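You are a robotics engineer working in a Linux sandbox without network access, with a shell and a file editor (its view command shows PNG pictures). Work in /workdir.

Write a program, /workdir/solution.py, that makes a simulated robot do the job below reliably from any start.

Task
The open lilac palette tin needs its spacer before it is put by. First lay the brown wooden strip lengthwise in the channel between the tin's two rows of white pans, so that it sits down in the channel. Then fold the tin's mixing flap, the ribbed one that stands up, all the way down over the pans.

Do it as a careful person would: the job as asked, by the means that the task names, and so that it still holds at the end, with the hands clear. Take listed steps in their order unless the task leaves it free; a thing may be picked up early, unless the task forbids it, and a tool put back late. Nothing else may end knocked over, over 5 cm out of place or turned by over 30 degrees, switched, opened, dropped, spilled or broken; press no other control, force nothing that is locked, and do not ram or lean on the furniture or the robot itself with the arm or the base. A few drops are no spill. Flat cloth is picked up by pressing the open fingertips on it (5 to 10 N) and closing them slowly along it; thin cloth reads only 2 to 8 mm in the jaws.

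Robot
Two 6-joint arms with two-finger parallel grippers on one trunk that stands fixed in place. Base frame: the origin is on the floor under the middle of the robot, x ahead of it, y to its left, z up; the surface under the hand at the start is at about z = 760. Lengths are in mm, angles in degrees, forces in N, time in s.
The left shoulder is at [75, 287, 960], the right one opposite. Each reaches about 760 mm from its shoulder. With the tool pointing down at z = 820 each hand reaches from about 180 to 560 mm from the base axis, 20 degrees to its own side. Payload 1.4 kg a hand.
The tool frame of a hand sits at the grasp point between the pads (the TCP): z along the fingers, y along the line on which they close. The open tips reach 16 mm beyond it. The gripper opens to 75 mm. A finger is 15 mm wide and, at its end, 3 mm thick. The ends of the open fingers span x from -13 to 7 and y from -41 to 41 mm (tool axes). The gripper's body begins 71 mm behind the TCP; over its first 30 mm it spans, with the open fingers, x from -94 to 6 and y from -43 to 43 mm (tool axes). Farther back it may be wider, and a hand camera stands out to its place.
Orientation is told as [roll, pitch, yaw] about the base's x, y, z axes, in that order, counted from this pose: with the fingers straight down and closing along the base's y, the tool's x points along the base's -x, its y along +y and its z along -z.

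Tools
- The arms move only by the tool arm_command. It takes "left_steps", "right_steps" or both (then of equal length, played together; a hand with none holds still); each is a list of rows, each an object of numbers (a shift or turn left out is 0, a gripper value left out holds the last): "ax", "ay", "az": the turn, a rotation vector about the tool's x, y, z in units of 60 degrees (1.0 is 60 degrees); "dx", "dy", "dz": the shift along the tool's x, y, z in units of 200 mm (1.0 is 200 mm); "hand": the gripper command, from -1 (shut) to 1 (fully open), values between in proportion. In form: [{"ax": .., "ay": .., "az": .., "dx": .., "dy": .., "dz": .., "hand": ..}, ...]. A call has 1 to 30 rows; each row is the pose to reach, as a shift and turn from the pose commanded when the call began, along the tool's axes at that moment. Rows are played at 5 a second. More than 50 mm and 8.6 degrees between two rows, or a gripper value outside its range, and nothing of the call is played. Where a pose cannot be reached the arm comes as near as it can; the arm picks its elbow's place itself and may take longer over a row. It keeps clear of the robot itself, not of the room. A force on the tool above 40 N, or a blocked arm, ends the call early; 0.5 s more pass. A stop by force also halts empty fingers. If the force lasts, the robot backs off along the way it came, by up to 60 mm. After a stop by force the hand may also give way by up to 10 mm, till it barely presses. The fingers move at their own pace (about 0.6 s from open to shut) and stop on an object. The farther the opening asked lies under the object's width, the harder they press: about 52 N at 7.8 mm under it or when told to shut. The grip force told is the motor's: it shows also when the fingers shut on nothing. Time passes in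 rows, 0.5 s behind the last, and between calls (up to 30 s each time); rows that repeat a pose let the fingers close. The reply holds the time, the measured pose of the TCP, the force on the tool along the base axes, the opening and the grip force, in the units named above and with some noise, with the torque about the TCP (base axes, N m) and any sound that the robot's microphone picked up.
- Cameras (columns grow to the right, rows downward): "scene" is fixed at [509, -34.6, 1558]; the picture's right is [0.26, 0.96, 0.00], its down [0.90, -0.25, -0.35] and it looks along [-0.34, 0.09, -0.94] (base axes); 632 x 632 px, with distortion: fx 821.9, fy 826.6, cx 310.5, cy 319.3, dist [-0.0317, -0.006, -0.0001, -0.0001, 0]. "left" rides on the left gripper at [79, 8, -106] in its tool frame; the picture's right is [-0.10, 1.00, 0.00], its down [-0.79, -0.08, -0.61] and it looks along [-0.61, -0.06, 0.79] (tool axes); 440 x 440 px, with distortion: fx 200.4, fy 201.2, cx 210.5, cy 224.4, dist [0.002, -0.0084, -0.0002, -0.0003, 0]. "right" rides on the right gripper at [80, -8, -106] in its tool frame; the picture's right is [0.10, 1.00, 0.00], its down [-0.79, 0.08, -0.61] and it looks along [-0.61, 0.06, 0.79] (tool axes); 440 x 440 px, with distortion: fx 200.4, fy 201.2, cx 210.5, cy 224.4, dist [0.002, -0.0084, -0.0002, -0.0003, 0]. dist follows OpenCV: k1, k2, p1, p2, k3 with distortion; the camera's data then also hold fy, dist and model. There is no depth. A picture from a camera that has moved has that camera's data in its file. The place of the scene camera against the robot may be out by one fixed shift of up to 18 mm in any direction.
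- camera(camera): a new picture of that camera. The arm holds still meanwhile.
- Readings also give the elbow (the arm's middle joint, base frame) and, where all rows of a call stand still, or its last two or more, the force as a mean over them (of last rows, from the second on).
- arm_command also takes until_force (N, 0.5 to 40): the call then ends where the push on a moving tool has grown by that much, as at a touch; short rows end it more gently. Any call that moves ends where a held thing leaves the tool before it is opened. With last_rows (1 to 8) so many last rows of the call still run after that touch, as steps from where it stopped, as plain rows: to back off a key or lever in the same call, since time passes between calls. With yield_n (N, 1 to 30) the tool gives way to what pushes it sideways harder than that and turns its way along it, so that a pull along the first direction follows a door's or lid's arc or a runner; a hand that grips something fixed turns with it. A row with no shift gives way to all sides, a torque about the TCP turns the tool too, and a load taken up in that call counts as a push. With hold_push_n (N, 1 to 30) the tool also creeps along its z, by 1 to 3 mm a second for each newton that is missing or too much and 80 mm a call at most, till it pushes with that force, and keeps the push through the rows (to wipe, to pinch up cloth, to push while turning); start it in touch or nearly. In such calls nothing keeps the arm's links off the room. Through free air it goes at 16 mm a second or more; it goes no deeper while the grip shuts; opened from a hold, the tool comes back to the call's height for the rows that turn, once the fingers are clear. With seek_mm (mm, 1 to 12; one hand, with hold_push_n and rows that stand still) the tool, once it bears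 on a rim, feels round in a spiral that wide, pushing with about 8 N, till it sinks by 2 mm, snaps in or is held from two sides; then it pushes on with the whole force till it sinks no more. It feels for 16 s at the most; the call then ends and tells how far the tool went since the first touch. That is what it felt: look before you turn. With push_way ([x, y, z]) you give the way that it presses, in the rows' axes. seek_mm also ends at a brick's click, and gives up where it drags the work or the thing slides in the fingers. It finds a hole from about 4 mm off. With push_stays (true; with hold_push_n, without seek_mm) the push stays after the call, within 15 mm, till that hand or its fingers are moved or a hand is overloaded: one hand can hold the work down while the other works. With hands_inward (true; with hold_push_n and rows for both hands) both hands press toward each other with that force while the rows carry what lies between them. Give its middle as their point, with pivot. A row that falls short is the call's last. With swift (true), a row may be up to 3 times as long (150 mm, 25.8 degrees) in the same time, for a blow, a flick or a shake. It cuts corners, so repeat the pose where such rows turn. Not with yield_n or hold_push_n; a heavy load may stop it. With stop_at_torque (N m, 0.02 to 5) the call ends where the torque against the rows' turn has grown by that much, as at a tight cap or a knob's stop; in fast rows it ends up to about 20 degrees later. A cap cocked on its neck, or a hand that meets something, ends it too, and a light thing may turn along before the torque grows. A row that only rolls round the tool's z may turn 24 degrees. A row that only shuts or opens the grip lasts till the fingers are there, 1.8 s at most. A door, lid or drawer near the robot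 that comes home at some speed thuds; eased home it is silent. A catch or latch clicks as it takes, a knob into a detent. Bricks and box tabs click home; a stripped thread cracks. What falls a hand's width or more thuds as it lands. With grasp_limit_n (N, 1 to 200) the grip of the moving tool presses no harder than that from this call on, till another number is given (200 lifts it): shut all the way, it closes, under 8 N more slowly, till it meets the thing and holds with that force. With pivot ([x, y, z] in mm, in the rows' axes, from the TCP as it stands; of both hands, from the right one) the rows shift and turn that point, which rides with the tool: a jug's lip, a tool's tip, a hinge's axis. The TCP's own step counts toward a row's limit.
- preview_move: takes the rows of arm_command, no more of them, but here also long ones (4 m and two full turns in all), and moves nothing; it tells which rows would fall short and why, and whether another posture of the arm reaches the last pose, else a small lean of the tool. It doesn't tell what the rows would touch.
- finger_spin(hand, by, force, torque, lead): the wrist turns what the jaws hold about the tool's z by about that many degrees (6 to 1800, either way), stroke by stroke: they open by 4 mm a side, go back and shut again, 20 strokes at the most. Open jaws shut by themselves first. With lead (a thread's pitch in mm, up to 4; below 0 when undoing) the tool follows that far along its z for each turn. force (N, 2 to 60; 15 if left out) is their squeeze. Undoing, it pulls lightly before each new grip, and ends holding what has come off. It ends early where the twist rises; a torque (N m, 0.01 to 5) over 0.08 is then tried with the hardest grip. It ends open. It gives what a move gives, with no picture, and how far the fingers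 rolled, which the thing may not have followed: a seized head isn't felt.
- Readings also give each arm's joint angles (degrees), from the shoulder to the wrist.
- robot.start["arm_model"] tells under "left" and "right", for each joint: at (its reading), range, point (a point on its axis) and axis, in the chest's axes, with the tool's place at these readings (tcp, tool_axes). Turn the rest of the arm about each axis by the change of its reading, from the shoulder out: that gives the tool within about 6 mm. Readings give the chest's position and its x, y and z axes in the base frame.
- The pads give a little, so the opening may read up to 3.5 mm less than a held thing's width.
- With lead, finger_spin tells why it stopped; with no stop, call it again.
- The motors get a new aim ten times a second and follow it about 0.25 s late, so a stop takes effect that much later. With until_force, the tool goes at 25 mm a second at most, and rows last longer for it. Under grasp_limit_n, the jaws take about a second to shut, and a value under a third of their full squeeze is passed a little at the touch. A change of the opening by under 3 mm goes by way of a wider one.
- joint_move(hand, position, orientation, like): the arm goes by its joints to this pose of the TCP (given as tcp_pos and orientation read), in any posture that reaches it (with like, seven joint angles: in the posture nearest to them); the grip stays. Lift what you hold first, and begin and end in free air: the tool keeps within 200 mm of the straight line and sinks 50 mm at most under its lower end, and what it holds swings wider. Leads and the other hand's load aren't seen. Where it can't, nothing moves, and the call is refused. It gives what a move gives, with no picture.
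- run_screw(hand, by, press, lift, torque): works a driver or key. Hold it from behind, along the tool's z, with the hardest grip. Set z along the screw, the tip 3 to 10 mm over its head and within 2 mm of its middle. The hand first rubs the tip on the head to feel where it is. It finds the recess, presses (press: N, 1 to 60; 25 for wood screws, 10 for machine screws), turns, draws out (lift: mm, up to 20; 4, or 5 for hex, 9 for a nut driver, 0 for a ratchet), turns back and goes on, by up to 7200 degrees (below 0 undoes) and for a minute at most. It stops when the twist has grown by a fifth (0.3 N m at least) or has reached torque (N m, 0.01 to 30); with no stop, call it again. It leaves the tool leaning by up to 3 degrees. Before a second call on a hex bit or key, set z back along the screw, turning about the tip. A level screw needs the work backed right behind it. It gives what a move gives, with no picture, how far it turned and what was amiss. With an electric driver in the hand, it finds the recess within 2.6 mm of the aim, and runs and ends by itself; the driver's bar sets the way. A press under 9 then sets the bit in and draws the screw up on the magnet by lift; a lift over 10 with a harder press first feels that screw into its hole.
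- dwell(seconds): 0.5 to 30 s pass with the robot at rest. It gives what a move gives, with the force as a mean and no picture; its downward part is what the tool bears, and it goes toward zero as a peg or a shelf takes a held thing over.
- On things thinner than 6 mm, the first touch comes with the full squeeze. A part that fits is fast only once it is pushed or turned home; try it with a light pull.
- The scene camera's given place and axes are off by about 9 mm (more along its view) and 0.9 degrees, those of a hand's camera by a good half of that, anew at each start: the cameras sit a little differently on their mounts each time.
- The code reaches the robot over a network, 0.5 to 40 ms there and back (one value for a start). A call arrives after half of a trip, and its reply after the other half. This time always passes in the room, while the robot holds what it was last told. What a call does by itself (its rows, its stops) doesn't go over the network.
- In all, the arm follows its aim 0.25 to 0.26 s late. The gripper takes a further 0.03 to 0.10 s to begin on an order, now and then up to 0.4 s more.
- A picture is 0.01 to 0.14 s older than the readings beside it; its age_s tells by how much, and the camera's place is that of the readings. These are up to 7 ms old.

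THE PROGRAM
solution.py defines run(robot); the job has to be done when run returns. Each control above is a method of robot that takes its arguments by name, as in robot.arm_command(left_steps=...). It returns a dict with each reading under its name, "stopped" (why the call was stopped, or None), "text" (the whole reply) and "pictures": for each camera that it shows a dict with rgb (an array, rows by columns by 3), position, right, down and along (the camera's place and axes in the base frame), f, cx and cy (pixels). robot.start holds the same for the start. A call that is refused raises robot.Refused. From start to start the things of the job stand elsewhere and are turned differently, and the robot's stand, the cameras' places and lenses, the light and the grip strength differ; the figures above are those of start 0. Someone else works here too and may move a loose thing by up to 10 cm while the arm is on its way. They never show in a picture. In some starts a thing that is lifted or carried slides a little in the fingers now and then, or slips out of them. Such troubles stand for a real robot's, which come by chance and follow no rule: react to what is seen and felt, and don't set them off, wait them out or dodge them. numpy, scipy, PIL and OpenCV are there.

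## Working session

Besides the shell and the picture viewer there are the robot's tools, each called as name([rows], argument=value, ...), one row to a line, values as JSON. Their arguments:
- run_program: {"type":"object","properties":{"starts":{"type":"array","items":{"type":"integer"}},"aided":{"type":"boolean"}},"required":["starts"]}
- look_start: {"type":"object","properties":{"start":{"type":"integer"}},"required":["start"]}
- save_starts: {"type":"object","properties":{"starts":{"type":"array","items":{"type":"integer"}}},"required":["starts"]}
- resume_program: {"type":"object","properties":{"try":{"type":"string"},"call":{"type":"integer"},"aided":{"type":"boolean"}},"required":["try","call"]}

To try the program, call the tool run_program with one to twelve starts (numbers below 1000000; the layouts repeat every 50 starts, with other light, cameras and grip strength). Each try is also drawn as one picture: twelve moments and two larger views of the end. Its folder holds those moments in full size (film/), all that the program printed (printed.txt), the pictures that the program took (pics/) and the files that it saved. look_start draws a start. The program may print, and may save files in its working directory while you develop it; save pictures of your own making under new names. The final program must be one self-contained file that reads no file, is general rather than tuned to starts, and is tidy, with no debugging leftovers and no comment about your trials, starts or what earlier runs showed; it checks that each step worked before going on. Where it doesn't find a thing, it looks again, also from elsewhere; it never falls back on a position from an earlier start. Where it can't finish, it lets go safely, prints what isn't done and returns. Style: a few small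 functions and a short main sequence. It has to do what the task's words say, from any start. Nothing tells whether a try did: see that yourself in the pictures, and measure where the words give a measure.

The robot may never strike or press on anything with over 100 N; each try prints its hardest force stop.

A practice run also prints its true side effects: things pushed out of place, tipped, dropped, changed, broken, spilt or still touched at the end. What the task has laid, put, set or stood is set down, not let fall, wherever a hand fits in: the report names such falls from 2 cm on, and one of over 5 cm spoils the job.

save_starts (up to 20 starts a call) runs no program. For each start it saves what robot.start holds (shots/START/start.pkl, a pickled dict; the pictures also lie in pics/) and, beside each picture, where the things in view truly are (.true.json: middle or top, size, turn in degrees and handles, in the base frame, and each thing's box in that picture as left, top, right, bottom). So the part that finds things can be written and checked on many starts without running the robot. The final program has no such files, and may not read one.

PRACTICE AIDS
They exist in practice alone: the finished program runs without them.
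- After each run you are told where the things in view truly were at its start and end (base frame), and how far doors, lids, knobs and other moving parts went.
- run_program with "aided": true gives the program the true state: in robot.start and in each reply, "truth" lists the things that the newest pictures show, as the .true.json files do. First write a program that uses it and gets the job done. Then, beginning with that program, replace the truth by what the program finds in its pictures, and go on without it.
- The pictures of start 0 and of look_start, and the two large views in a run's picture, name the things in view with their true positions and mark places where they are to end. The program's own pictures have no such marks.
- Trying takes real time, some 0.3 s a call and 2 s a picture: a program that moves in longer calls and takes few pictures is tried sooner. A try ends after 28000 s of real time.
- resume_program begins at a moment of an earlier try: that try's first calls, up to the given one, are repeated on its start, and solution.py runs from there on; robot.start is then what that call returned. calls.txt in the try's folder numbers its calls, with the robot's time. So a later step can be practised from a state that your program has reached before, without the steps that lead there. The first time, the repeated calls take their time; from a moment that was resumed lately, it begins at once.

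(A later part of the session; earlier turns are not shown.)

```bash
cd /workdir && wc -l src/*.py && cat src/a_head.py src/b_vision.py
```

```text
  108 src/a_head.py
  195 src/b_vision.py
  192 src/c_hand.py
  445 src/d_job.py
   58 src/z_debug.py
  998 total
"""Lay the wooden strip in the palette tin's channel, then fold the mixing flap down.

Lengths are in mm, angles in degrees, and a pose is a 4 x 4 matrix in the base frame.
Tin frame:   origin over the channel's middle, level with the pans' rims; x across the
             channel towards the open lid, y along the channel, z up.
Strip frame: origin in its middle; x along it, y across its broad face, z through it.
Hand frame:  origin between the fingertips' lowest corners; x level towards the hand's
             camera, y along the closing line, z up. The tool leans in it about y.
"""
import itertools

import cv2
import numpy as np
from scipy.ndimage import gaussian_filter1d, map_coordinates
from scipy.optimize import least_squares
from scipy.sparse.csgraph import dijkstra
from scipy.spatial.transform import Rotation

TABLE_Z = 760.0
TIN_HEIGHT = 15.0
TIN_EXTENT = np.array([(-34.0, -63.0), (108.0, 63.0)])
STRIP = np.array([108.0, 15.0, 10.0])
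PAN_PITCH = 16.67
HINGE = np.array([-34.0, 0.0, 1.0])
FLAP_LENGTH = 66.0
FLAP_OPEN = 100.0

TOOL_DOWN = np.diag([-1.0, 1.0, -1.0])
FINGERTIP = np.array([5.3, 0.0, 15.8])
CAMERA = np.array([79.0, 0.0, -106.0])
TRUNK_X = 198.0
LEAN = 26.0
GRIP_OFFSET = 10.0
GRIP_DEPTH = 4.8
CARRY_Z = TABLE_Z + 39
TRAVEL_Z = TABLE_Z + 112
SHAKE = np.array([0.6, 1.0, 0.0, -1.4, 1.2, 1.2, 1.4])


# ---------------------------------------------------------------- geometry

def frame(at=(0, 0, 0), turn=(0, 0, 0)):
    """A pose from a position and either a rotation vector or a rotation matrix."""
    pose = np.eye(4)
    turn = np.array(turn, float)
    pose[:3, :3] = turn if turn.ndim == 2 else Rotation.from_rotvec(turn, degrees=True).as_matrix()
    pose[:3, 3] = at
    return pose


def turn_of(pose):
    return Rotation.from_matrix(pose[:3, :3]).as_rotvec(degrees=True)


def yaw_of(pose):
    return np.degrees(np.arctan2(pose[1, 0], pose[0, 0]))


def upright(pose):
    """The pose with its place and heading, but level."""
    return frame(pose[:3, 3], (0, 0, yaw_of(pose)))


def unrolled(pose):
    """The pose with its place and x axis, but with its y axis level."""
    return upright(pose) @ frame(turn=(0, -np.degrees(np.arcsin(pose[2, 0])), 0))


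def shifted(pose, by):
    return frame(by) @ pose


def at_height(pose, z):
    return shifted(pose, (0, 0, z - pose[2, 3]))


def between(a, b):
    return np.linalg.inv(a) @ b


def placed(pose, points):
    return np.asarray(points, float) @ pose[:3, :3].T + pose[:3, 3]


def corners(xs, ys, zs):
    return np.array(list(itertools.product(xs, ys, zs)), float)


def gap(a, b):
    """How far two poses lie apart, in mm and in degrees."""
    return np.linalg.norm(a[:3, 3] - b[:3, 3]), np.linalg.norm(turn_of(between(a, b)))


def blend(a, b, share):
    return shifted(a, (b[:3, 3] - a[:3, 3]) * share) @ frame(turn=turn_of(between(a, b)) * share)


def straight(poses, step, turn_step):
    """Evenly spaced poses on the straight lines from the first pose through the others."""
    path = []
    for a, b in zip(poses, poses[1:]):
        count = int(np.max(np.divide(gap(a, b), (step, turn_step)))) + 1
        path += [blend(a, b, (i + 1) / count) for i in range(count)]
    return path


STRIP_CORNERS = corners(*np.c_[-STRIP / 2, STRIP / 2])
STRIP_ENDS = corners(STRIP[0] * np.array([0.5, -0.5]), [0], [-STRIP[2] / 2])

# ---------------------------------------------------------------- pictures

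def camera_pose(picture):
    axes = np.stack([picture['right'], picture['down'], picture['along']], axis=1)
    return frame(picture['position'], Rotation.from_matrix(axes).as_matrix())


def sample(image, pixels):
    return map_coordinates(image, [pixels[..., 1], pixels[..., 0]], order=1, cval=0.0)


class View:
    """A picture with its camera's pose and the colour maps that the finders work on."""

    def __init__(self, picture, pose=None):
        self.pose = camera_pose(picture) if pose is None else pose
        self.matrix = np.array([[picture['f'], 0, picture['cx']],
                                [0, picture.get('fy', picture['f']), picture['cy']], [0, 0, 1.0]])
        self.dist = np.array(picture.get('dist', np.zeros(5)), float)
        rgb = cv2.GaussianBlur(picture['rgb'].astype(np.float32), (0, 0), 0.6) + 8
        cast = np.median(rgb / rgb[..., 1:2], axis=(0, 1))
        red, green, blue = np.moveaxis(rgb / cast, 2, 0)
        self.dark = -(red + green + blue) / 3
        self.light = np.log(-self.dark)
        self.lilac = np.clip(np.log(blue / green) / 0.13, 0, 1)
        self.brown = np.clip(red - blue, 0, None)
        self.tint = np.clip(np.log(red / blue) / 0.5, 0, 1)
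        self.wood = (self.tint > 0.8) & (np.abs(np.log(red / green) - 0.2) < 0.11)
        self.clear = np.ones(rgb.shape[:2], np.float32)

    def pixels(self, points):
        local = placed(np.linalg.inv(self.pose), points)
        x, y = np.moveaxis(local[..., :2] / np.maximum(local[..., 2:], 1.0), -1, 0)
        k1, k2, p1, p2, k3 = self.dist
        r = np.minimum(x * x + y * y, 3.0)
        bend = 1 + r * (k1 + r * (k2 + r * k3))
        bent = np.stack([x * bend + 2 * p1 * x * y + p2 * (r + 2 * x * x),
                         y * bend + 2 * p2 * x * y + p1 * (r + 2 * y * y)], axis=-1)
        return bent * np.diag(self.matrix)[:2] + self.matrix[:2, 2]

    def rays(self, pixels):
        flat = cv2.undistortPoints(np.reshape(pixels, (-1, 1, 2)).astype(float), self.matrix, self.dist)
        return np.c_[flat[:, 0], np.ones(len(flat))] @ self.pose[:3, :3].T

    def on_level(self, pixels, z):
        """Where the rays through these pixels meet the level plane at height z."""
        rays, eye = self.rays(pixels), self.pose[:3, 3]
        return eye + rays * ((z - eye[2]) / np.minimum(rays[:, 2:], -1e-3))

    def hide(self, points, margin=2):
        """Leave the convex body with these corners out of all measurements."""
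        hull = cv2.convexHull(np.clip(self.pixels(points), -2000, 2000).round().astype(np.int32))
        cv2.fillConvexPoly(self.clear, hull, 0.0)
        cv2.polylines(self.clear, [hull], True, 0.0, 2 * margin + 1)


def find_marks(view, pose, marks, reach):
    """Search across each mark (a bright line, or the outer edge of a colour) for its true place."""
    points, along, outward, kinds = marks
    at = view.pixels(placed(pose, points))
    normal = (view.pixels(placed(pose, points + along)) - at) @ [[0, 1], [-1, 0]]
    side = np.sum(normal * (view.pixels(placed(pose, points + outward)) - at), axis=1, keepdims=True)
    normal *= np.where(side < 0, -1, 1) / (np.linalg.norm(normal, axis=1, keepdims=True) + 1e-9)
    steps = np.arange(-reach - 4, reach + 4.1, 0.25)
    lines = at[:, None] + steps[:, None] * normal[:, None]
    response = np.zeros(lines.shape[:2])
    for kind, image, order, usual in (('line', view.light, 2, 0.003), ('lilac', view.lilac, 1, 0.03),
                                      ('tint', view.tint, 1, 0.03), ('brown', view.brown, 1, 0.8),
                                      ('dark', view.dark, 1, 1.0)):
        chosen = kinds == kind
        if chosen.any():
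            response[chosen] = -gaussian_filter1d(sample(image, lines[chosen]), 3.2, order=order) / usual
    response *= sample(view.clear, lines) > 0.99
    peaks = (response >= np.roll(response, 1, 1)) & (response >= np.roll(response, -1, 1))
    merit = np.where(peaks & (np.abs(steps) <= reach), response, 0) * np.exp(-0.5 * (steps / reach) ** 2)
    best = merit.argmax(axis=1)
    strength = np.clip(response[np.arange(len(at)), best], 0, 1) * (merit.max(axis=1) > 0)
    seen = sample(view.clear, at) > 0.99
    return at + steps[best, None] * normal, normal, strength * seen, seen


def fit_pose(views, guess, marks_of, spread, reaches):
    """Fit a model's marks to pictures; spread says how far (mm, degrees) the guess may be out.

    Returns the pose and the share of the marks in sight that were found where it puts them.
    """
    change, share = np.zeros(6), 0.0
    pose_of = lambda x: guess @ frame(x[:3], x[3:])
    for reach in reaches:
        found = []
        for view in views:
            marks = marks_of(view, pose_of(change), reach)
            found.append((view, marks[0], *find_marks(view, pose_of(change), marks, reach)))
        misses = lambda x: np.concatenate([np.sum((view.pixels(placed(pose_of(x), points)) - at) * normal, axis=1)
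                                           for view, points, at, normal, _, _ in found])
        strength, seen = (np.concatenate([entry[i] for entry in found]) for i in (4, 5))
        scale = 0.25 * reach

        def residuals(x):
            miss = misses(x)
            return np.r_[strength * miss / np.sqrt(1 + np.abs(miss / scale) ** 1.5), x / spread]
        change = least_squares(residuals, change, max_nfev=15).x
        share = np.sum((np.abs(misses(change)) < 1.0) & (strength > 0.4)) / max(seen.sum(), 0.35 * len(seen))
    return pose_of(change), share


def as_marks(rows):
    return tuple(np.array(column) for column in zip(*rows))


# ---------------------------------------------------------------- the tin

def tin_marks(view, pose, reach):
    """The lid's outline and the rows' edges for a wide search; the white rims for a narrow one."""
    x, y = np.eye(3)[:2]
    eye = placed(np.linalg.inv(pose), view.pose[:3, 3])
    outline = [((108.0, v, 0), y, x) for v in range(-48, 49, 8)]
    outline += [((u, 63.5 * s, 0), x, s * y) for u in range(48, 97, 6) for s in (-1, 1)]
    rows = [(at, along, out, 'lilac') for at, along, out in outline if reach > 4 or (eye - at) @ out < 0]
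    rows += [(at - out, along, out, 'line') for at, along, out in outline if reach <= 4 and (eye - at) @ out > 0]
    for s in (-1, 1):
        if reach > 4:
            rows += [((28.0 * s, v, 0), y, -s * x, 'lilac') for v in range(-50, 51, 10)]
            rows += [((9.0 * s, v, 0), y, s * x, 'lilac') for v in range(-50, 51, 10)]
            continue
        rows += [((u * s, PAN_PITCH * k + v, 0), y, x, 'line')
                 for k in range(-3, 4) for v in (-4, 0, 4) for u in (9.5, 27.5)]
        rows += [((u * s, np.clip(PAN_PITCH * (k - 3.5), -57.4, 57.4), 0), x, y, 'line')
                 for k in range(8) for u in (14, 18.5, 23)]
        rows += [((u, 61.3 * s, 0), x, y, 'line') for u in range(-20, 21, 8) if eye[1] * s > 0]
    return as_marks(rows)


def spot_tin(view, yaws):
    """Search the table for the tin's pattern of lilac lid, channel and rims between white rows."""
    cell, middle = 2.5, np.array([430.0, 0.0, TABLE_Z + TIN_HEIGHT])
    u, v = np.meshgrid(np.arange(-32.5, 120.1, cell), np.arange(-75, 75.1, cell))
    pans = (np.abs(np.abs(u) - 18.5) < 10) & (np.abs(v) < 59)
    pattern = cv2.GaussianBlur(((u < 108) & (np.abs(v) < 63) & ~pans).astype(np.float32), (0, 0), 1)
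    span = np.arange(-400, 400, cell)
    grid = np.stack([*np.meshgrid(span, span), np.zeros((len(span),) * 2)], axis=-1)
    lilac = cv2.GaussianBlur(view.lilac * view.clear, (0, 0), 1)
    best = (-1.0, None)
    for yaw in yaws:
        table = frame(middle, (0, 0, yaw))
        plan = cv2.remap(lilac, view.pixels(placed(table, grid)).astype(np.float32), None, cv2.INTER_LINEAR)
        match = cv2.matchTemplate(plan, pattern - pattern.mean(), cv2.TM_CCORR)
        _, score, _, (column, row) = cv2.minMaxLoc(match)
        if score > best[0]:
            best = (score, table @ frame((span[column] - u[0, 0], span[row] - v[0, 0], 0)))
    return best[1]


def fit_tin(view, guess, rough):
    if rough:
        return fit_pose([view], guess, tin_marks, np.array([20, 20, 12, 4, 4, 10.0]), (10, 6, 4, 3, 2, 1.5))
    return fit_pose([view], guess, tin_marks, np.array([6, 6, 6, 1.5, 1.5, 3.0]), (6, 4, 3, 2, 1.5))


# ---------------------------------------------------------------- the strip

def strip_marks(view, pose, reach):
    """Points on those edges of the strip that make its outline in this view."""
    half, axes, rows = STRIP / 2, np.eye(3), []
    eye = placed(np.linalg.inv(pose), view.pose[:3, 3])
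    for k, count in enumerate((26, 7, 4)):
        i, j = (k + 1) % 3, (k + 2) % 3
        for a, b in itertools.product((-1, 1), repeat=2):
            if (a * eye[i] > half[i]) != (b * eye[j] > half[j]):
                out = a * axes[i] + b * axes[j]
                rows += [(out * half + t * axes[k], axes[k], out * half * 0.1, 'tint' if reach > 2 else 'brown')
                         for t in np.linspace(2.5 - half[k], half[k] - 2.5, count)]
    return as_marks(rows)


def spot_strip(view):
    """Level poses of the wood-coloured patches that have about the strip's size, likeliest first."""
    mask = cv2.morphologyEx(view.wood.astype(np.uint8), cv2.MORPH_OPEN, np.ones((2, 2), np.uint8))
    patches = []
    for contour in cv2.findContours(mask, cv2.RETR_EXTERNAL, cv2.CHAIN_APPROX_NONE)[0]:
        if cv2.contourArea(contour) < 120:
            continue
        points = view.on_level(contour, TABLE_Z + 0.7 * STRIP[2])[:, :2]
        (x, y), (length, width), yaw = cv2.minAreaRect(points.astype(np.float32))
        if width > length:
            length, width, yaw = width, length, yaw + 90
        if 75 < length < 165 and 8 < width < 45 and 180 < x < 680 and abs(y) < 480:
            patches.append((abs(length - 112), frame((x, y, TABLE_Z + STRIP[2] / 2), (0, 0, yaw))))
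    return [pose for _, pose in sorted(patches, key=lambda patch: patch[0])]


def fit_strip(views, guess, spread=(15, 15, 10, 2, 2, 10)):
    return fit_pose(views, guess, strip_marks, np.array(spread, float), (14, 8, 5, 3, 2, 1.5))
```

```bash
cd /workdir && cat src/c_hand.py
```

```text
# ---------------------------------------------------------------- the hands

def tool_pose(tips, heading, lean=LEAN):
    """The tool's pose with the fingertips at a point, leaning towards its camera at this heading."""
    return frame(tips, (0, 0, heading)) @ frame(turn=(0, lean, 0)) @ frame(turn=(180, 0, 0)) @ frame(-FINGERTIP)


def hand_parts(opening):
    """Corners of the two fingers and of the gripper's body, in the tool frame."""
    fingers = [np.r_[corners((-5, 7), (opening / 2, opening / 2 + 3), (16,)),
                     corners((-80, 7), (opening / 2, opening / 2 + 26), (-54, -66))] * (1, s, 1) for s in (-1, 1)]
    return fingers + [corners((-94, 7), (-50, 50), (-64, -130))]


def finger_marks(opening):
    """Points on the fingers' outline as their camera sees it, in the tool frame."""
    outside = np.array([(8, 1.4, 11), (7.85, 5.95, -14), (8, 19.6, -47)]) + (0, opening / 2, 0)
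    inside = np.array([(0, -1, 15), (-13.8, -1.2, 0), (-35, 0.2, -24)]) + (0, opening / 2, 0)
    rows = [((5.3, opening / 2 + 1, 16), (0, 1, 0), (0, 0, 1))] * 3
    for line, out in ((outside, 1), (inside, -1)):
        rows += [(a + (b - a) * t, (b - a) / 30, (0, out, 0))
                 for a, b in zip(line, line[1:]) for t in np.arange(0.1, 1, 0.2)]
    return as_marks([(*np.multiply(row, (1, s, 1)), 'dark') for row in rows for s in (-1, 1)])


def find_mount(picture, told, opening):
    """The camera's true pose on the tool, from where it sees the fingers."""
    view, marks = View(picture, told), finger_marks(opening)
    shifts = corners(*[np.arange(-16, 16.1, 2)] * 3)[:, None]
    outside, inside = (sample(view.light, view.pixels(marks[0] + s * marks[2] + shifts)) for s in (1.5, -1.5))
    guess = frame(shifts[np.clip(outside - inside, -0.3, 0.3).mean(axis=1).argmax(), 0])
    tool, _ = fit_pose([view], guess, lambda *_: marks, np.array([5, 5, 5, 0.4, 0.4, 0.4]), (5, 3, 2, 1.5))
    return between(tool, told)


class Hand:
    """One arm, steered in poses that are corrected by what its camera has shown."""

    def __init__(self, robot, side):
        self.robot, self.side = robot, side
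        self.model = {key: np.array(value) for key, value in robot.start['arm_model'][side].items()}
        self.chest = frame(robot.start['chest position'], np.transpose(robot.start['chest axes']))
        self.stance = tool_pose((GRIP_OFFSET, 0, 0), 0) if side == 'right' else tool_pose((-12, 0, 0), 0, 7)
        self.sag = np.zeros(3)
        self.shut = False
        self.felt_over_seen = 1.5
        self.read(robot.start)
        self.aim = self.told
        picture = robot.start['pictures'][side]
        self.mount = find_mount(picture, between(self.told, camera_pose(picture)), self.opening)

    def read(self, reply):
        turn = Rotation.from_euler('xyz', reply[self.side + '_orientation'], degrees=True).as_matrix()
        self.told = frame(reply[self.side + '_tcp_pos'], turn @ TOOL_DOWN)
        self.joints = np.array(reply[self.side + '_joint angles'])
        self.opening = reply[self.side + '_grip_width']
        self.push = reply[self.side + '_force'][2]

    def bearing(self, pose):
        """The axes of the arm's upright plane when the tool is at this pose."""
        x, y, _ = pose[:3, 3] - placed(self.chest, self.model['point'][0])
        return Rotation.from_euler('z', np.arctan2(y, x)).as_matrix()

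    def sagged(self, pose, way=1):
        """A pose of the motors as the tool truly takes it, or with way -1 the reverse."""
        return frame(pose[:3, 3], way * self.bearing(pose) @ self.sag) @ frame(turn=pose[:3, :3])

    @property
    def pose(self):
        return self.sagged(self.told)

    @property
    def tips(self):
        return placed(self.pose, FINGERTIP)

    @property
    def holding(self):
        return self.shut and self.opening > 5

    def astride(self, strip, z):
        """The tool's pose for gripping the strip, its camera over the +x end, the fingertips at height z."""
        pose = unrolled(strip) @ self.stance
        return shifted(pose, (0, 0, z - placed(pose, FINGERTIP)[2]))

    def level_by(self, seen):
        """Learn the arm's sag from a level thing's seeming tilt; returns the thing's corrected pose."""
        in_tool = between(self.pose, seen)
        self.sag = self.sag + self.bearing(self.pose).T @ np.degrees(np.cross(seen[:3, 2], (0, 0, 1)))
        return self.pose @ in_tool

    def tool_at(self, joints):
        """The tool's pose at these joint angles, and how it shifts and turns with each of them."""
        pose, axes, points = self.chest, [], []
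        for angle, axis, point in zip(joints - self.model['at'], self.model['axis'], self.model['point']):
            axes.append(pose[:3, :3] @ axis)
            points.append(placed(pose, point))
            pose = pose @ frame(point, angle * axis) @ frame(-point)
        pose = pose @ frame(self.model['tcp'], self.model['tool_axes'].T)
        return pose, np.c_[np.radians(np.cross(axes, pose[:3, 3] - points)), axes].T

    def near_trunk(self, pose):
        x, _, z = placed(self.sagged(pose, -1), CAMERA)
        return x < TRUNK_X and z < TABLE_Z + 140

    def joints_for(self, pose):
        """The joint angles for a pose, or None if it is near the trunk or the end of the arm's reach."""
        goal, (low, high) = self.sagged(pose, -1), self.model['range'].T
        joints = np.array([0, 30, 0, 80, 60, 90, 0.0])
        for _ in range(25):
            now, slopes = self.tool_at(joints)
            miss = np.r_[goal[:3, 3] - now[:3, 3], turn_of(goal @ np.linalg.inv(now))]
            if np.abs(miss).max() < 0.5:
                roomy = np.all((np.minimum(joints - low, high - joints) > 4) | (low == high))
                return joints if roomy and joints[3] > 35 and not self.near_trunk(pose) else None
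            change = np.linalg.lstsq(slopes, miss, rcond=1e-3)[0]
            joints = joints + change * min(1, 25 / np.abs(change).max())
            joints[6] = (joints[6] + 180) % 360 - 180
        return None

    def play(self, poses, opening=None):
        """Run through poses at five a second; False if the arm was stopped or fell short."""
        for first in range(0, len(poses), 30):
            aims = [self.sagged(pose, -1) for pose in poses[first:first + 30]]
            steps = [np.r_[step[:3, 3] / 200, turn_of(step) / 60] for step in (between(self.aim, a) for a in aims)]
            rows = [dict(zip(('dx', 'dy', 'dz', 'ax', 'ay', 'az'), step.tolist())) for step in steps]
            if opening is not None:
                rows = [dict(row, hand=opening / 37.5 - 1) for row in rows]
                self.shut = opening == 0
            reply = self.robot.arm_command(**{self.side + '_steps': rows})
            self.read(reply)
            done = not reply['stopped'] and 'out of reach' not in reply['text']
            self.aim = aims[-1] if done and np.all(np.less(gap(aims[-1], self.told), (45, 9))) else self.told
            if not done:
                return False
        return True

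    def reaches(self, *poses):
        return all(self.joints_for(pose) is not None for pose in poses)

    def reachable(self, pose):
        """The pose, drawn towards the shoulder if it is a little too far out."""
        nearer = (shifted(pose, self.bearing(pose)[:, 0] * -back) for back in range(0, 61, 6))
        return next((near for near in nearer if self.reaches(near)), pose)

    def move(self, *poses, opening=None, step=30.0):
        """Go through the poses on straight lines, step mm a row at the most."""
        return self.play(straight([self.sagged(self.aim), *map(self.reachable, poses)], step, 6.0), opening)

    def shaken(self, poses, sizes):
        """The poses with a shake of all joints added, which keeps their friction from sticking."""
        here = self.tool_at(self.joints)[0]
        return [pose @ between(here, self.tool_at(self.joints + (-1) ** i * size * SHAKE)[0])
                for i, (pose, size) in enumerate(zip(poses, sizes))]

    def settle(self, pose, within=2.5):
        """Come to the pose with a fading shake, until the height is right within so many mm."""
        sizes = np.r_[np.linspace(1.5, 0.2, 22), 0]
        for k in range(6):
            way_there = straight([self.sagged(self.aim), pose], 12.0, 4.0)
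            if not self.play(way_there + self.shaken([pose] * len(sizes), sizes)) and k > 0:
                return False
            miss = abs(self.told[2, 3] - pose[2, 3])
            self.aim = blend(self.aim, self.told, 0.5 if miss < 4 else 0.85)
            if miss < within:
                break
        if k: print('SETTLED', k + 1, miss)
        return True

    def glide(self, *poses):
        """Go slowly through the poses with a light shake, so that the tool does not trail them."""
        path = [blend(a, b, (i + 1) / 14) for a, b in zip(poses, poses[1:]) for i in range(14)]
        return self.play(self.shaken(path, [0.7] * len(path)) + path[-1:])

    def grip(self, opening):
        self.play([self.sagged(self.aim)] * 2, opening)

    def touch_down(self, most):
        """Sink in small steps until the fingertips rest on something; False if they never do."""
        for _ in range(int(most / 4)):
            height = self.told[2, 3]
            done = self.move(shifted(self.sagged(self.aim), (0, 0, -4)))
            sunk, lag = height - self.told[2, 3], self.told[2, 3] - self.aim[2, 3]
            if not done or (sunk < 0.8 and lag > 11) or (sunk < 1.5 and self.push > 12) or lag > 24:
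                return True
        return False

    def look(self):
        view = View(self.robot.camera(camera=self.side)['pictures'][self.side], self.pose @ self.mount)
        for part in hand_parts(self.opening):
            view.hide(placed(self.pose, part))
        return view
```

```bash
cd /workdir && cat src/d_job.py; cat src/z_debug.py; cat build.sh; cat ed.py; cat sm.py
```

```text
# ---------------------------------------------------------------- getting about

class Stuck(Exception):
    """The job cannot be taken further."""


def rise(hand, z=TRAVEL_Z):
    """Lift the fingertips straight up to this height."""
    goal = hand.pose
    for slack in (4, 7, 7):
        if hand.tips[2] < z - slack:
            goal = shifted(goal, (0, 0, z - hand.tips[2]))
            hand.move(goal, step=20)


def park(hand):
    """Lift the hand over everything on the table and bring it to its own side."""
    side = 1 if hand.side == 'left' else -1
    rest = tool_pose((300, 370 * side, TABLE_Z + 175), 180 - 30 * side, 10)
    if gap(hand.pose, rest)[0] > 25:
        rise(hand)
        hand.move(rest)


def flap_pose(angle):
    """The flap in the tin frame: x from its hinge to its edge, z out of its ribbed side."""
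    return frame(HINGE, (0, -angle, 0))


def flap_gap(poses, tin, opening, stance=None):
    """How near the hand, its camera and a strip held in this stance come to the flap along this path."""
    parts = hand_parts(opening) + [corners((7, 105), (-32, 32), (-85, -135))]
    if stance is not None:
        parts.append(placed(np.linalg.inv(stance), STRIP_CORNERS))
    cloud = np.concatenate([np.linspace(a, b, 7) for part in parts for a, b in itertools.combinations(part, 2)])
    middle = tin @ flap_pose(FLAP_OPEN) @ frame((FLAP_LENGTH / 2, 0, 0))
    outside = [np.abs(placed(between(middle, pose), cloud)) - (FLAP_LENGTH / 2, 62, 2)
               for pose in [poses[0]] + straight(poses, 10, 4)]
    return np.linalg.norm(np.maximum(outside, 0), axis=-1).min()


def off_tin(point, tin):
    """The level way from the tin's outline out to a point; zero for a point over the tin."""
    local = placed(np.linalg.inv(tin), point)[:2]
    return tin[:3, :2] @ (local - np.clip(local, *TIN_EXTENT))


def route(hand, start, goal, tin):
    """The shortest low path that carries the strip round the flap from one tool pose to another."""
    spots = [placed(tin, (x, y, CARRY_Z - tin[2, 3])) for x, y in ((-135, 175), (-125, 20), (-115, -150), (0, -150))]
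    poses = [start, goal] + [shifted(end, spot - placed(end, FINGERTIP)) for spot in spots for end in (start, goal)]
    joints = [hand.joints_for(hand.reachable(at_height(start, TRAVEL_Z)))] + [hand.joints_for(pose) for pose in poses[1:]]
    costs = np.full((len(poses),) * 2, np.inf)
    hemmed_in = flap_gap([start], tin, 15, hand.stance) < 20
    for i, j in itertools.combinations(range(len(poses)), 2):
        leg = [poses[i], poses[j]]
        if (joints[i] is not None and joints[j] is not None and abs(joints[i][6] - joints[j][6]) < 160
                and not any(map(hand.near_trunk, straight(leg, 30, 10)[1:]))
                and flap_gap(leg, tin, 15, hand.stance) > (2 if hemmed_in and i == 0 else 20)):
            costs[i, j] = sum(gap(*leg)) + 10
    lengths, before = dijkstra(costs, directed=False, indices=0, return_predecessors=True)
    if np.isinf(lengths[1]):
        return None
    chain = [1]
    while before[chain[0]] > 0:
        chain.insert(0, before[chain[0]])
    return [poses[i] for i in chain]


# ---------------------------------------------------------------- finding things

def scene_view(robot):
    return View(robot.camera(camera='scene')['pictures']['scene'])


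def lookouts(robot, hands):
    """Views of the table: the scene camera's first, then the hands' from several places."""
    for hand in hands:
        park(hand)
    yield scene_view(robot)
    for x, y, heading in ((400, 60, -130), (400, 200, -160), (330, -20, -100), (430, 330, 180)):
        for hand, side in zip(hands, (1, -1)):
            hand.move(tool_pose((x, y * side, TABLE_Z + 160), -heading * side))
            view = hand.look()
            park(hand)
            yield view


def tin_in(view):
    """The tin's rough pose in this view, or None."""
    tin, share = fit_tin(view, spot_tin(view, range(-40, 41, 8)), rough=True)
    return at_height(upright(tin), TABLE_Z + TIN_HEIGHT) if share > 0.4 else None


def look_down(hand, tin):
    rise(hand)
    hand.move(tin @ tool_pose((-25, -55, 97), -90), opening=75)
    return hand.look()


def survey_tin(hand, tin):
    """Look at the tin from above; its pose as this hand sees it, or None if it is not near there."""
    view = look_down(hand, tin)
    tin, share = fit_tin(view, spot_tin(view, yaw_of(tin) + np.arange(-12, 13, 4)), rough=True)
    return upright(hand.level_by(tin)) if share > 0.6 else None


def find_tin(robot, hands):
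    """The tin's pose for the right hand, and its rough pose as it was first seen."""
    for view in lookouts(robot, hands):
        rough = tin_in(view)
        if rough is not None:
            tin = survey_tin(hands[1], rough)
            if tin is not None:
                return tin, rough
            park(hands[1])
    raise Stuck('the tin was not found')


def tin_moved(robot, rough):
    now = tin_in(scene_view(robot))
    print('MOVED', None if now is None else gap(now, rough))
    return now is not None and gap(now, rough)[0] > 12


def strip_in(view):
    """The strip's pose in this view, lying flat or on edge, or None."""
    for guess in spot_strip(view)[:3]:
        for roll in (0, 90):
            strip, share = fit_strip([view], guess @ frame(turn=(roll, 0, 0)))
            if share > 0.55:
                return strip
    return None


def find_strip(robot, hands):
    for view in lookouts(robot, hands):
        strip = strip_in(view)
        if strip is not None:
            return at_height(upright(strip), TABLE_Z + STRIP[2] / 2)
    raise Stuck('the strip was not found')


def covered(view, colour, tin, xs):
    """The share of these lines along the tin's pans that shows the colour."""
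    points = placed(tin, corners(xs, np.arange(-45, 46, 3), [2]))
    return sample(colour.astype(float), view.pixels(points)).mean()


# ---------------------------------------------------------------- handling the strip

def press_pose(strip, z, turn, roll):
    """The pose of shut fingers that come down on the strip's middle, turned and rolled aside."""
    up = z - strip[2, 3]
    aside = roll / 8 - np.tan(np.radians(roll)) * max(up - 20, 0)
    return upright(strip) @ frame(turn=(0, 0, turn)) @ frame((0, aside, up), (roll, 0, 0)) @ tool_pose((0, 0, 0), 0)


def carry_goal(hand, tin):
    """The left hand takes the strip to the front of the flap, the right hand to the channel's end."""
    x, y, yaw = (-130, 20, 90) if hand.side == 'left' else (0, -142, -90)
    return hand.astride(tin @ frame((x, y, 0), (0, 0, yaw)), CARRY_Z)


def both_ways(strip):
    return [strip, strip @ frame(turn=(0, 0, 180))]


def choose_grip(hands, strip, tin, failed=()):
    """A hand that can take the strip and carry it on, and the strip's pose turned to suit it; or None."""
    beside = [np.linalg.norm(off_tin(placed(strip, (0, y, 0)), tin)) for y in (-20, 0, 20)]
    if beside[1] > 0 and min(beside) < 6:
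        return None
    for hand in hands[::-1]:
        goal = carry_goal(hand, tin)
        for end in sorted(both_ways(strip), key=lambda end: gap(hand.astride(end, CARRY_Z), goal)[1]):
            column = [hand.astride(end, z) for z in (TRAVEL_Z, strip[2, 3])]
            if (not any(hand is other and max(gap(end, place)) < 15 for other, place in failed)
                    and hand.reaches(*column) and flap_gap(column, tin, 30, hand.stance) > (14 if beside[1] > 0 else 2)
                    and route(hand, hand.astride(end, CARRY_Z), goal, tin)):
                return hand, end
    return None


def open_ways(hands, strip, tin, tried):
    """The slides that take the strip clear of the tin to where it can be gripped, best first."""
    room = lambda way: min(np.linalg.norm(off_tin(point + way, tin))
                           for point in placed(strip, corners(range(-54, 55, 18), [0], [0])))
    ways = [length * frame(turn=(0, 0, yaw))[:3, 0] for length in (60, 100, 140) for yaw in range(0, 360, 30)]
    for way in sorted(ways, key=lambda way: np.linalg.norm(way) - 2 * min(room(way), 80)):
        if any(gap(strip, place)[0] < 20 and way @ old > 0.8 * np.linalg.norm(way) * np.linalg.norm(old)
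               for place, old in tried):
            continue
        if (min(room(way * share) for share in (0.2, 0.4, 0.7, 1)) > min(room(0), 25) - 1
                and all(choose_grip(hands, shifted(strip, way * share), tin) for share in (0.8, 1))):
            yield way


def choose_drag(hands, strip, tin, tried):
    """How to slide the strip into the open: the hand, its turn and roll over the strip, and the way."""
    best, choice = 0, None
    for way in itertools.islice(open_ways(hands, strip, tin, tried), 6):
        for hand, turn, roll in itertools.product(hands, (0, 180, 90, -90), (0, -15, 15, -30, 30)):
            path = [press_pose(strip, z, turn, roll) for z in (TRAVEL_Z, strip[2, 3] + 20, strip[2, 3] + 5)]
            path.append(shifted(path[-1], way))
            if hand.reaches(*path):
                merit = min(flap_gap(path, tin, 3), 20) - abs(roll) / 10
                if merit > best:
                    best, choice = merit, (hand, turn, roll, way)
        if best > 12:
            break
    if choice is None:
        raise Stuck('no hand can get at the strip')
    print('DRAG', choice[0].side, *choice[1:], best)
    return choice


def approach(hand, strip, pose_over, opening, heights):
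    """Bring the fingers down over the strip by sight; its exact pose, or None if it is not there."""
    hand.move(pose_over(strip, TRAVEL_Z), opening=opening)
    hand.move(pose_over(strip, TABLE_Z + 60))
    seen = strip_in(hand.look())
    if seen is None:
        return None
    seen = max(both_ways(seen), key=lambda end: end[:3, 0] @ strip[:3, 0])
    if np.any(np.greater(gap(upright(seen), strip), (45, 15))):
        return None
    for above in heights:
        if not hand.settle(pose_over(seen, seen[2, 3] + above)):
            return None
        seen, share = fit_strip([hand.look()], seen)
        if share < 0.55:
            return None
    return unrolled(seen)


def drag(strip, hand, turn, roll, way):
    """Press the fingertips on the strip and slide it along this way."""
    pose_over = lambda seen, z: press_pose(seen, z, turn, roll)
    strip = approach(hand, strip, pose_over, 3, (34, 20))
    if strip is not None:
        hand.glide(hand.sagged(hand.aim), pose_over(strip, strip[2, 3] + 8))
        if hand.touch_down(32):
            hand.move(shifted(hand.sagged(hand.aim), way * (1 + 12 / np.linalg.norm(way))), step=5)
    rise(hand)


def pick(hand, strip):
    """Grip the strip by its upper half and lift it; its pose in the tool frame, or None."""
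    strip = approach(hand, strip, hand.astride, 34, (22, 7))
    if strip is None:
        return None
    hand.move(hand.astride(strip, strip[2, 3] - 4))
    hand.touch_down(24)
    print('PICK', hand.side, 'touch - vision', hand.tips[2] - strip[2, 3] + 5)
    bottom = strip[2, 3] - STRIP[2] / 2
    if -1.5 < hand.tips[2] - bottom < 4:
        hand.felt_over_seen = hand.tips[2] - bottom
    height = bottom + hand.felt_over_seen + STRIP[2] - GRIP_DEPTH
    hand.settle(hand.astride(strip, height), within=0.9)
    hand.grip(0)
    held = between(hand.pose, strip)
    print('PICK depth', GRIP_DEPTH - hand.tips[2] + height, 'width', hand.opening)
    rise(hand, hand.tips[2] + 30)
    strip, share = fit_strip([hand.look()], hand.pose @ held, (5, 10, 1, 2, 3, 5))
    print('PICK held', placed(tool_pose((0, 0, 0), 0) @ np.linalg.inv(hand.pose), strip[:3, 3]))
    return between(hand.pose, strip) if hand.holding and hand.opening > 12 and share > 0.55 else None


def carry(hand, tin):
    """Take the held strip low over the table to this hand's goal; False if it does not get there."""
    rise(hand, CARRY_Z)
    path = route(hand, hand.pose, carry_goal(hand, tin), tin)
    return path is not None and all(hand.holding and hand.move(pose) for pose in path) and hand.holding


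def let_go(hand):
    """Set down what the hand holds, open it and lift it clear."""
    if hand.holding:
        hand.touch_down(60)
    if hand.shut:
        ease = max(hand.told[2, 3] - hand.aim[2, 3] - 6, 0)
        hand.move(shifted(hand.sagged(hand.aim), (0, 0, ease)))
        hand.grip(hand.opening + 8)
    rise(hand)


def sight(hand, tin, held):
    """The tin's pose and the held strip's pose in the tool frame from one picture, or None."""
    view = hand.look()
    strip, strip_share = fit_strip([view], hand.pose @ held, (5, 2, 0.3, 0.5, 2, 1))
    view.hide(placed(strip, STRIP_CORNERS))
    tin, tin_share = fit_tin(view, tin, rough=False)
    print('SIGHT', placed(between(tin, strip), STRIP_ENDS).ravel(), 'tips', placed(between(tin, hand.pose), FINGERTIP)[2])
    if min(strip_share, tin_share) < 0.55 or not hand.holding:
        return None
    return tin, between(hand.pose, strip)


def channel_pose(tin, held, x, z, roll, dip):
    """The tool's pose with the strip's underside at x and z, its lid-side edge and near end lowered."""
    underside = tin @ frame((x, 0, z), (0, 0, -90)) @ frame(turn=(0, dip, 0)) @ frame(turn=(-roll, 0, 0))
    return underside @ frame((0, 0, STRIP[2] / 2)) @ np.linalg.inv(held)


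def line_up(hand, tin, held, x, roll):
    """Hold the strip tilted just over the channel; the tin's and the strip's poses as last seen, or None."""
    for turn in range(5):
        seen = sight(hand, tin, held)
        if seen is None:
            break
        ends = placed(between(seen[0], hand.pose @ seen[1]), STRIP_ENDS)
        if turn == 4 or (turn and np.abs(ends[:, 0] - x).max() < 1 and abs(ends[:, 1].mean()) < 2.5):
            break
        hand.settle(channel_pose(*seen, x, 15, roll, 8))
    return seen


def insert(hand, tin, held):
    """Lower one corner of the strip into the channel, slide it against the wall and level it there."""
    hand.move(hand.astride(tin @ frame(turn=(0, 0, -90)), max(CARRY_Z, tin[2, 3] + 24)))
    roll = next((r for r in range(12, 0, -1) if hand.reaches(channel_pose(tin, held, 0, 15, r, 8))), 0)
    print('ROLL', roll)
    for x in (-2.3, -3.2, -1.5, -2.3):
        seen = line_up(hand, tin, held, x, roll)
        if seen is None:
            return False
        steps = ((x, 15, roll, 8), (x, 3, roll, 8), (4, -6, roll / 2, 6))
        hand.glide(*[channel_pose(*seen, *step) for step in steps])
        seen = sight(hand, *seen)
        if seen is None:
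            return False
        tin = seen[0]
        if placed(between(tin, hand.pose @ seen[1]), STRIP_ENDS)[0, 2] < -5:
            hand.glide(hand.sagged(hand.aim), channel_pose(*seen, 0.5, -8.5, 0, 0.5))
            sight(hand, *seen)
            hand.grip(19)
            return True
        hand.glide(hand.pose, shifted(hand.pose, (0, 0, 12)))
    return False


def press_strip(hand, tin):
    """Press on the strip in the channel: how far it stands over the pans, and the tin's pose from close by."""
    view = hand.look()
    print('WOOD', covered(view, view.wood, tin, [0]))
    if covered(view, view.wood, tin, [0]) < 0.7:
        return np.inf, tin
    hand.move(tin @ tool_pose((0, -GRIP_OFFSET, 60), -90), opening=5)
    hand.settle(tin @ tool_pose((-1, -GRIP_OFFSET, 20), -90))
    hand.touch_down(40)
    seen, share = fit_tin(hand.look(), tin, rough=False)
    print('TOP', placed(np.linalg.inv(seen), hand.tips), 'less', hand.felt_over_seen, 'by survey', placed(np.linalg.inv(tin), hand.tips))
    tin = upright(seen) if share > 0.55 else tin
    return hand.tips[2] - tin[2, 3] - hand.felt_over_seen, tin


def pull_out(hand, tin):
    """Grip a strip that stands crooked in the channel."""
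    astride = tin @ tool_pose((0, -GRIP_OFFSET, 13), -90)
    hand.move(shifted(astride, (0, 0, 6)), opening=20)
    hand.settle(astride)
    hand.touch_down(32)
    hand.grip(0)


def bring(hand, tin, held):
    """Take the strip one stage on: to the other hand, onto its broad side, or into the channel."""
    if not carry(hand, tin) or hand.side == 'left':
        return
    if hand.opening < 12:
        tips = frame(hand.tips)
        hand.move(tips @ frame(turn=-46 * tin[:3, 1]) @ np.linalg.inv(tips) @ hand.pose)
    elif held is not None and not insert(hand, tin, held) and hand.holding:
        carry(hand, tin)


def lay_strip(robot, hands):
    """Get the strip seated in the channel; returns the tin's pose at the height where it was felt."""
    tin, rough = find_tin(robot, hands)
    failed, dragged = [], []
    for _ in range(14):
        hand = hands[1]
        height, tin = press_strip(hand, tin)
        if height < 3:
            return at_height(tin, hand.tips[2])
        if height < 7.8:
            pull_out(hand, tin)
            bring(hand, tin, None)
        else:
            strip = tin @ between(rough, find_strip(robot, hands))
            choice = choose_grip(hands, strip, tin, failed)
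            if choice is None:
                choice = choose_drag(hands, strip, tin, dragged)
                dragged.append((strip, choice[-1]))
                drag(strip, *choice)
            else:
                hand = choice[0]
                held = pick(*choice)
                if not hand.holding:
                    failed.append(choice)
                if hand.holding and not tin_moved(robot, rough):
                    bring(hand, tin, held)
        let_go(hand)
        tin, rough = find_tin(robot, hands)
    raise Stuck('the strip would not go into the channel')


# ---------------------------------------------------------------- the flap

def fold_flap(hand, tin):
    """Push the flap over from behind, press it home and check that it lies on the pans."""
    behind = lambda angle, radius=50: tin @ tool_pose(placed(flap_pose(angle), (radius, -20, 7)), -90)
    for start in (120, 150, 120):
        outside = behind(start, 76)
        rise(hand)
        hand.move(shifted(outside, (0, 0, TRAVEL_Z - placed(outside, FINGERTIP)[2])), opening=5)
        hand.move(outside, behind(start))
        hand.move(*[behind(angle) for angle in range(start, 0, -15)], step=5)
        hand.move(shifted(behind(0), (0, 0, -7)), step=1.5)
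        hand.touch_down(24)
        height = placed(np.linalg.inv(tin), hand.tips)[2]
        view = look_down(hand, tin)
        print('FLAP', height, 'wood', covered(view, view.wood, tin, [0]), 'lilac', covered(view, view.lilac, tin, [-18, 0, 18]))
        if 0 < height < 4.8 and covered(view, view.wood, tin, [0]) < 0.1 and covered(view, view.lilac, tin, [-18, 0, 18]) > 0.5:
            return
        seen = survey_tin(hand, tin)
        tin = tin if seen is None else at_height(seen, tin[2, 3])
    raise Stuck('the flap would not go all the way down')


def run(robot):
    hands = Hand(robot, 'left'), Hand(robot, 'right')
    undone = 'the strip is not laid and the flap is not folded'
    try:
        tin = lay_strip(robot, hands)
        undone = 'the strip is laid, but the flap is not folded'
        fold_flap(hands[1], tin)
        print('Done: the strip lies in the channel and the flap is down.')
    except (Stuck, robot.Refused) as reason:
        print(f'Not done: {undone} ({reason}).')
    for hand in hands:
        let_go(hand)
        park(hand)



# ---- development only
import pickle as _pk, time as _tm
np.set_printoptions(precision=1, suppress=True, linewidth=200)
_LOG = []
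_OUT = open('trace.txt', 'w')
_print = print
def print(*a):
    _print(*a, file=_OUT, flush=True)
    if str(a[0]).startswith(('Not', 'Done')): _print(*a)
_FITS = []
class _Spy:
    def __init__(s, robot):
        s._r = robot; s.start = robot.start; s.Refused = robot.Refused
        _LOG.append(('start', {}, robot.start, None))
    def __getattr__(s, name):
        f = getattr(s._r, name)
        def call(**kw):
            r = f(**kw)
            _LOG.append((name, kw, r, None))
            if name != 'camera':
                side = 'left' if 'left_steps' in kw or kw.get('hand') == 'left' else 'right'
                extra = [l for l in r['text'].split('\n') if not l.startswith(('left_', 'right_', 'chest', 'time_s', 'left joints', 'right joints')) and 'stops so far' not in l]
                print('   [%d]' % (len(_LOG) - 1), side[0], r['time_s'], r[side + '_tcp_pos'], r[side + '_orientation'], 'F', r[side + '_force'], 'w', r[side + '_grip_width'], r['stopped'] or '', extra or '')
            else:
                for p in r['pictures'].values(): p['call'] = len(_LOG) - 1
                print('   [%d] picture' % (len(_LOG) - 1), kw['camera'], [(t.get('centre'), t.get('yaw'), t.get('tilt'), t.get('now')) for t in r.get('truth', []) if t['name'] in ('wooden strip', 'mixing flap')])
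            return r
        return call
_init = View.__init__
def _init2(self, picture, pose=None):
    _init(self, picture, pose); self.call = picture.get('call', 0); self.name = [k for k, p in _LOG[self.call][2]['pictures'].items() if p is picture][0]
View.__init__ = _init2
_look = Hand.look
def _look2(self):
    v = _look(self)
    _LOG[-1] = _LOG[-1][:3] + (dict(pose=self.pose, cam=v.pose, opening=self.opening, sag=self.sag, joints=self.joints),)
    return v
Hand.look = _look2
_fit = fit_pose
def fit_pose(views, guess, marks_of, spread, reaches):
    pose, share = _fit(views, guess, marks_of, spread, reaches)
    name = getattr(marks_of, '__name__', '?')
    e = Rotation.from_matrix(pose[:3, :3]).as_euler('xyz', degrees=True)
    print('      fit', name, pose[:3, 3], e, '%.2f' % share)
    for v in views:
        _FITS.append(dict(call=v.call, camera=v.name, name=name, guess=guess, pose=pose, share=share, cam=v.pose, clear=np.packbits(v.clear > 0.5), spread=spread, reaches=reaches,
                          pixels=v.pixels(placed(pose, marks_of(v, pose, reaches[-1])[0]))))
    return pose, share
_run = run
def run(robot):
    try:
        _run(_Spy(robot))
    finally:
        print('cpu', _tm.process_time())
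        _pk.dump((_LOG, _FITS), open('log.pkl', 'wb'))
cat src/[a-d]_*.py $1 src/z_debug.py > solution.py; python3 -c "import ast;ast.parse(open('solution.py').read())"; python3 -m pyflakes solution.py 2>/dev/null | head
def sub(f,*pairs):
    f={'a':'src/a_head.py','b':'src/b_vision.py','c':'src/c_hand.py','d':'src/d_job.py'}.get(f,f)
    s=open(f).read()
    for a,b in zip(pairs[::2],pairs[1::2]):
        assert s.count(a)==1,(s.count(a),a)
        s=s.replace(a,b)
    open(f,'w').write(s)
def fn(f,start,end,new):
    f={'a':'src/a_head.py','b':'src/b_vision.py','c':'src/c_hand.py','d':'src/d_job.py'}.get(f,f)
    s=open(f).read(); a=s.index(start); b=s.index(end,a+1) if end else len(s)
    open(f,'w').write(s[:a]+new+s[b:])
"""sm.py run : one compact line of events per start"""
import sys,glob,re
for d in sorted(glob.glob('runs/'+sys.argv[1]+'*'),key=lambda d:int(d.split('start')[1].split('_')[0])):
    o=[];tr='';t=''
    for l in open(d+'/trace.txt'):
        l=l.rstrip(); w=l.split()
        m=re.match(r'\s+\[(\d+)\] picture (\w+) (.*)',l)
        if m:
            c=m[1]; x=re.findall(r'\(\[([^\]]*)\], ([-\d.]+), (\S+), None\)',m[3])
            tr=(x[0][0]+' y'+x[0][1]).replace('.0','').replace(',','') if x else ''
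        elif l.startswith('      fit'):
            if float(w[-1])<0.62 : o.append(f'<{c}:{w[1][:3]} {w[-1]}>')
        elif l.startswith('   ['):
            t=w[2]
            if not re.search(r'w [\d.]+\s*$',l): o.append('{'+w[0]+re.sub(r".* w [\d.]+\s+",'',l)[:90]+'}')
        elif l.startswith('PICK held'): o.append(f'held@{c}'+re.sub(r'\s+',' ',l[9:])+'('+tr+')')
        elif l.startswith('PICK depth'): o.append('d%.1f w%s'%(float(w[2]),w[4]))
        elif l.startswith('PICK'): o.append('PICK %s %.1f'%(w[1][0],float(w[-1])))
        elif l.startswith('SIGHT'):
            v=list(map(float,re.findall(r'-?\d+\.\d*',l.split('tips')[0]))); o.append('s(%.1f,%.1f)'%(v[0],v[2]))
        elif l.startswith('TOP'):
            v=list(map(float,re.findall(r'-?\d+\.\d*',l))); o.append('TOP@%s x%.0f %.1f sv%.0f'%(c,v[0],v[2]-v[3],v[6]))
        elif l.startswith('WOOD'):
            if float(w[1])>0: o.append('WOOD %.2f'%float(w[1]))
        elif l.startswith(('MOVED','SETTLED','cpu')): pass
        else: o.append(re.sub(r'(\d\.\d)\d+',r'\1',re.sub(r'\s+',' ',l))[:(5 if l.startswith('Done') else 150)])
    x=re.sub(r'(\{\[\d+\]\W*\w+ hand out of reach[^}]*\} )+',lambda m:m[0][:m[0].index(']')+1]+'REACH x%d} '%m[0].count('{'),' '.join(o)).replace("['heard: thud']",'thud'); print(d[9:],f'[{t}s]',x if len(x)<900 else x[:750]+' ... '+x[-120:])
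```

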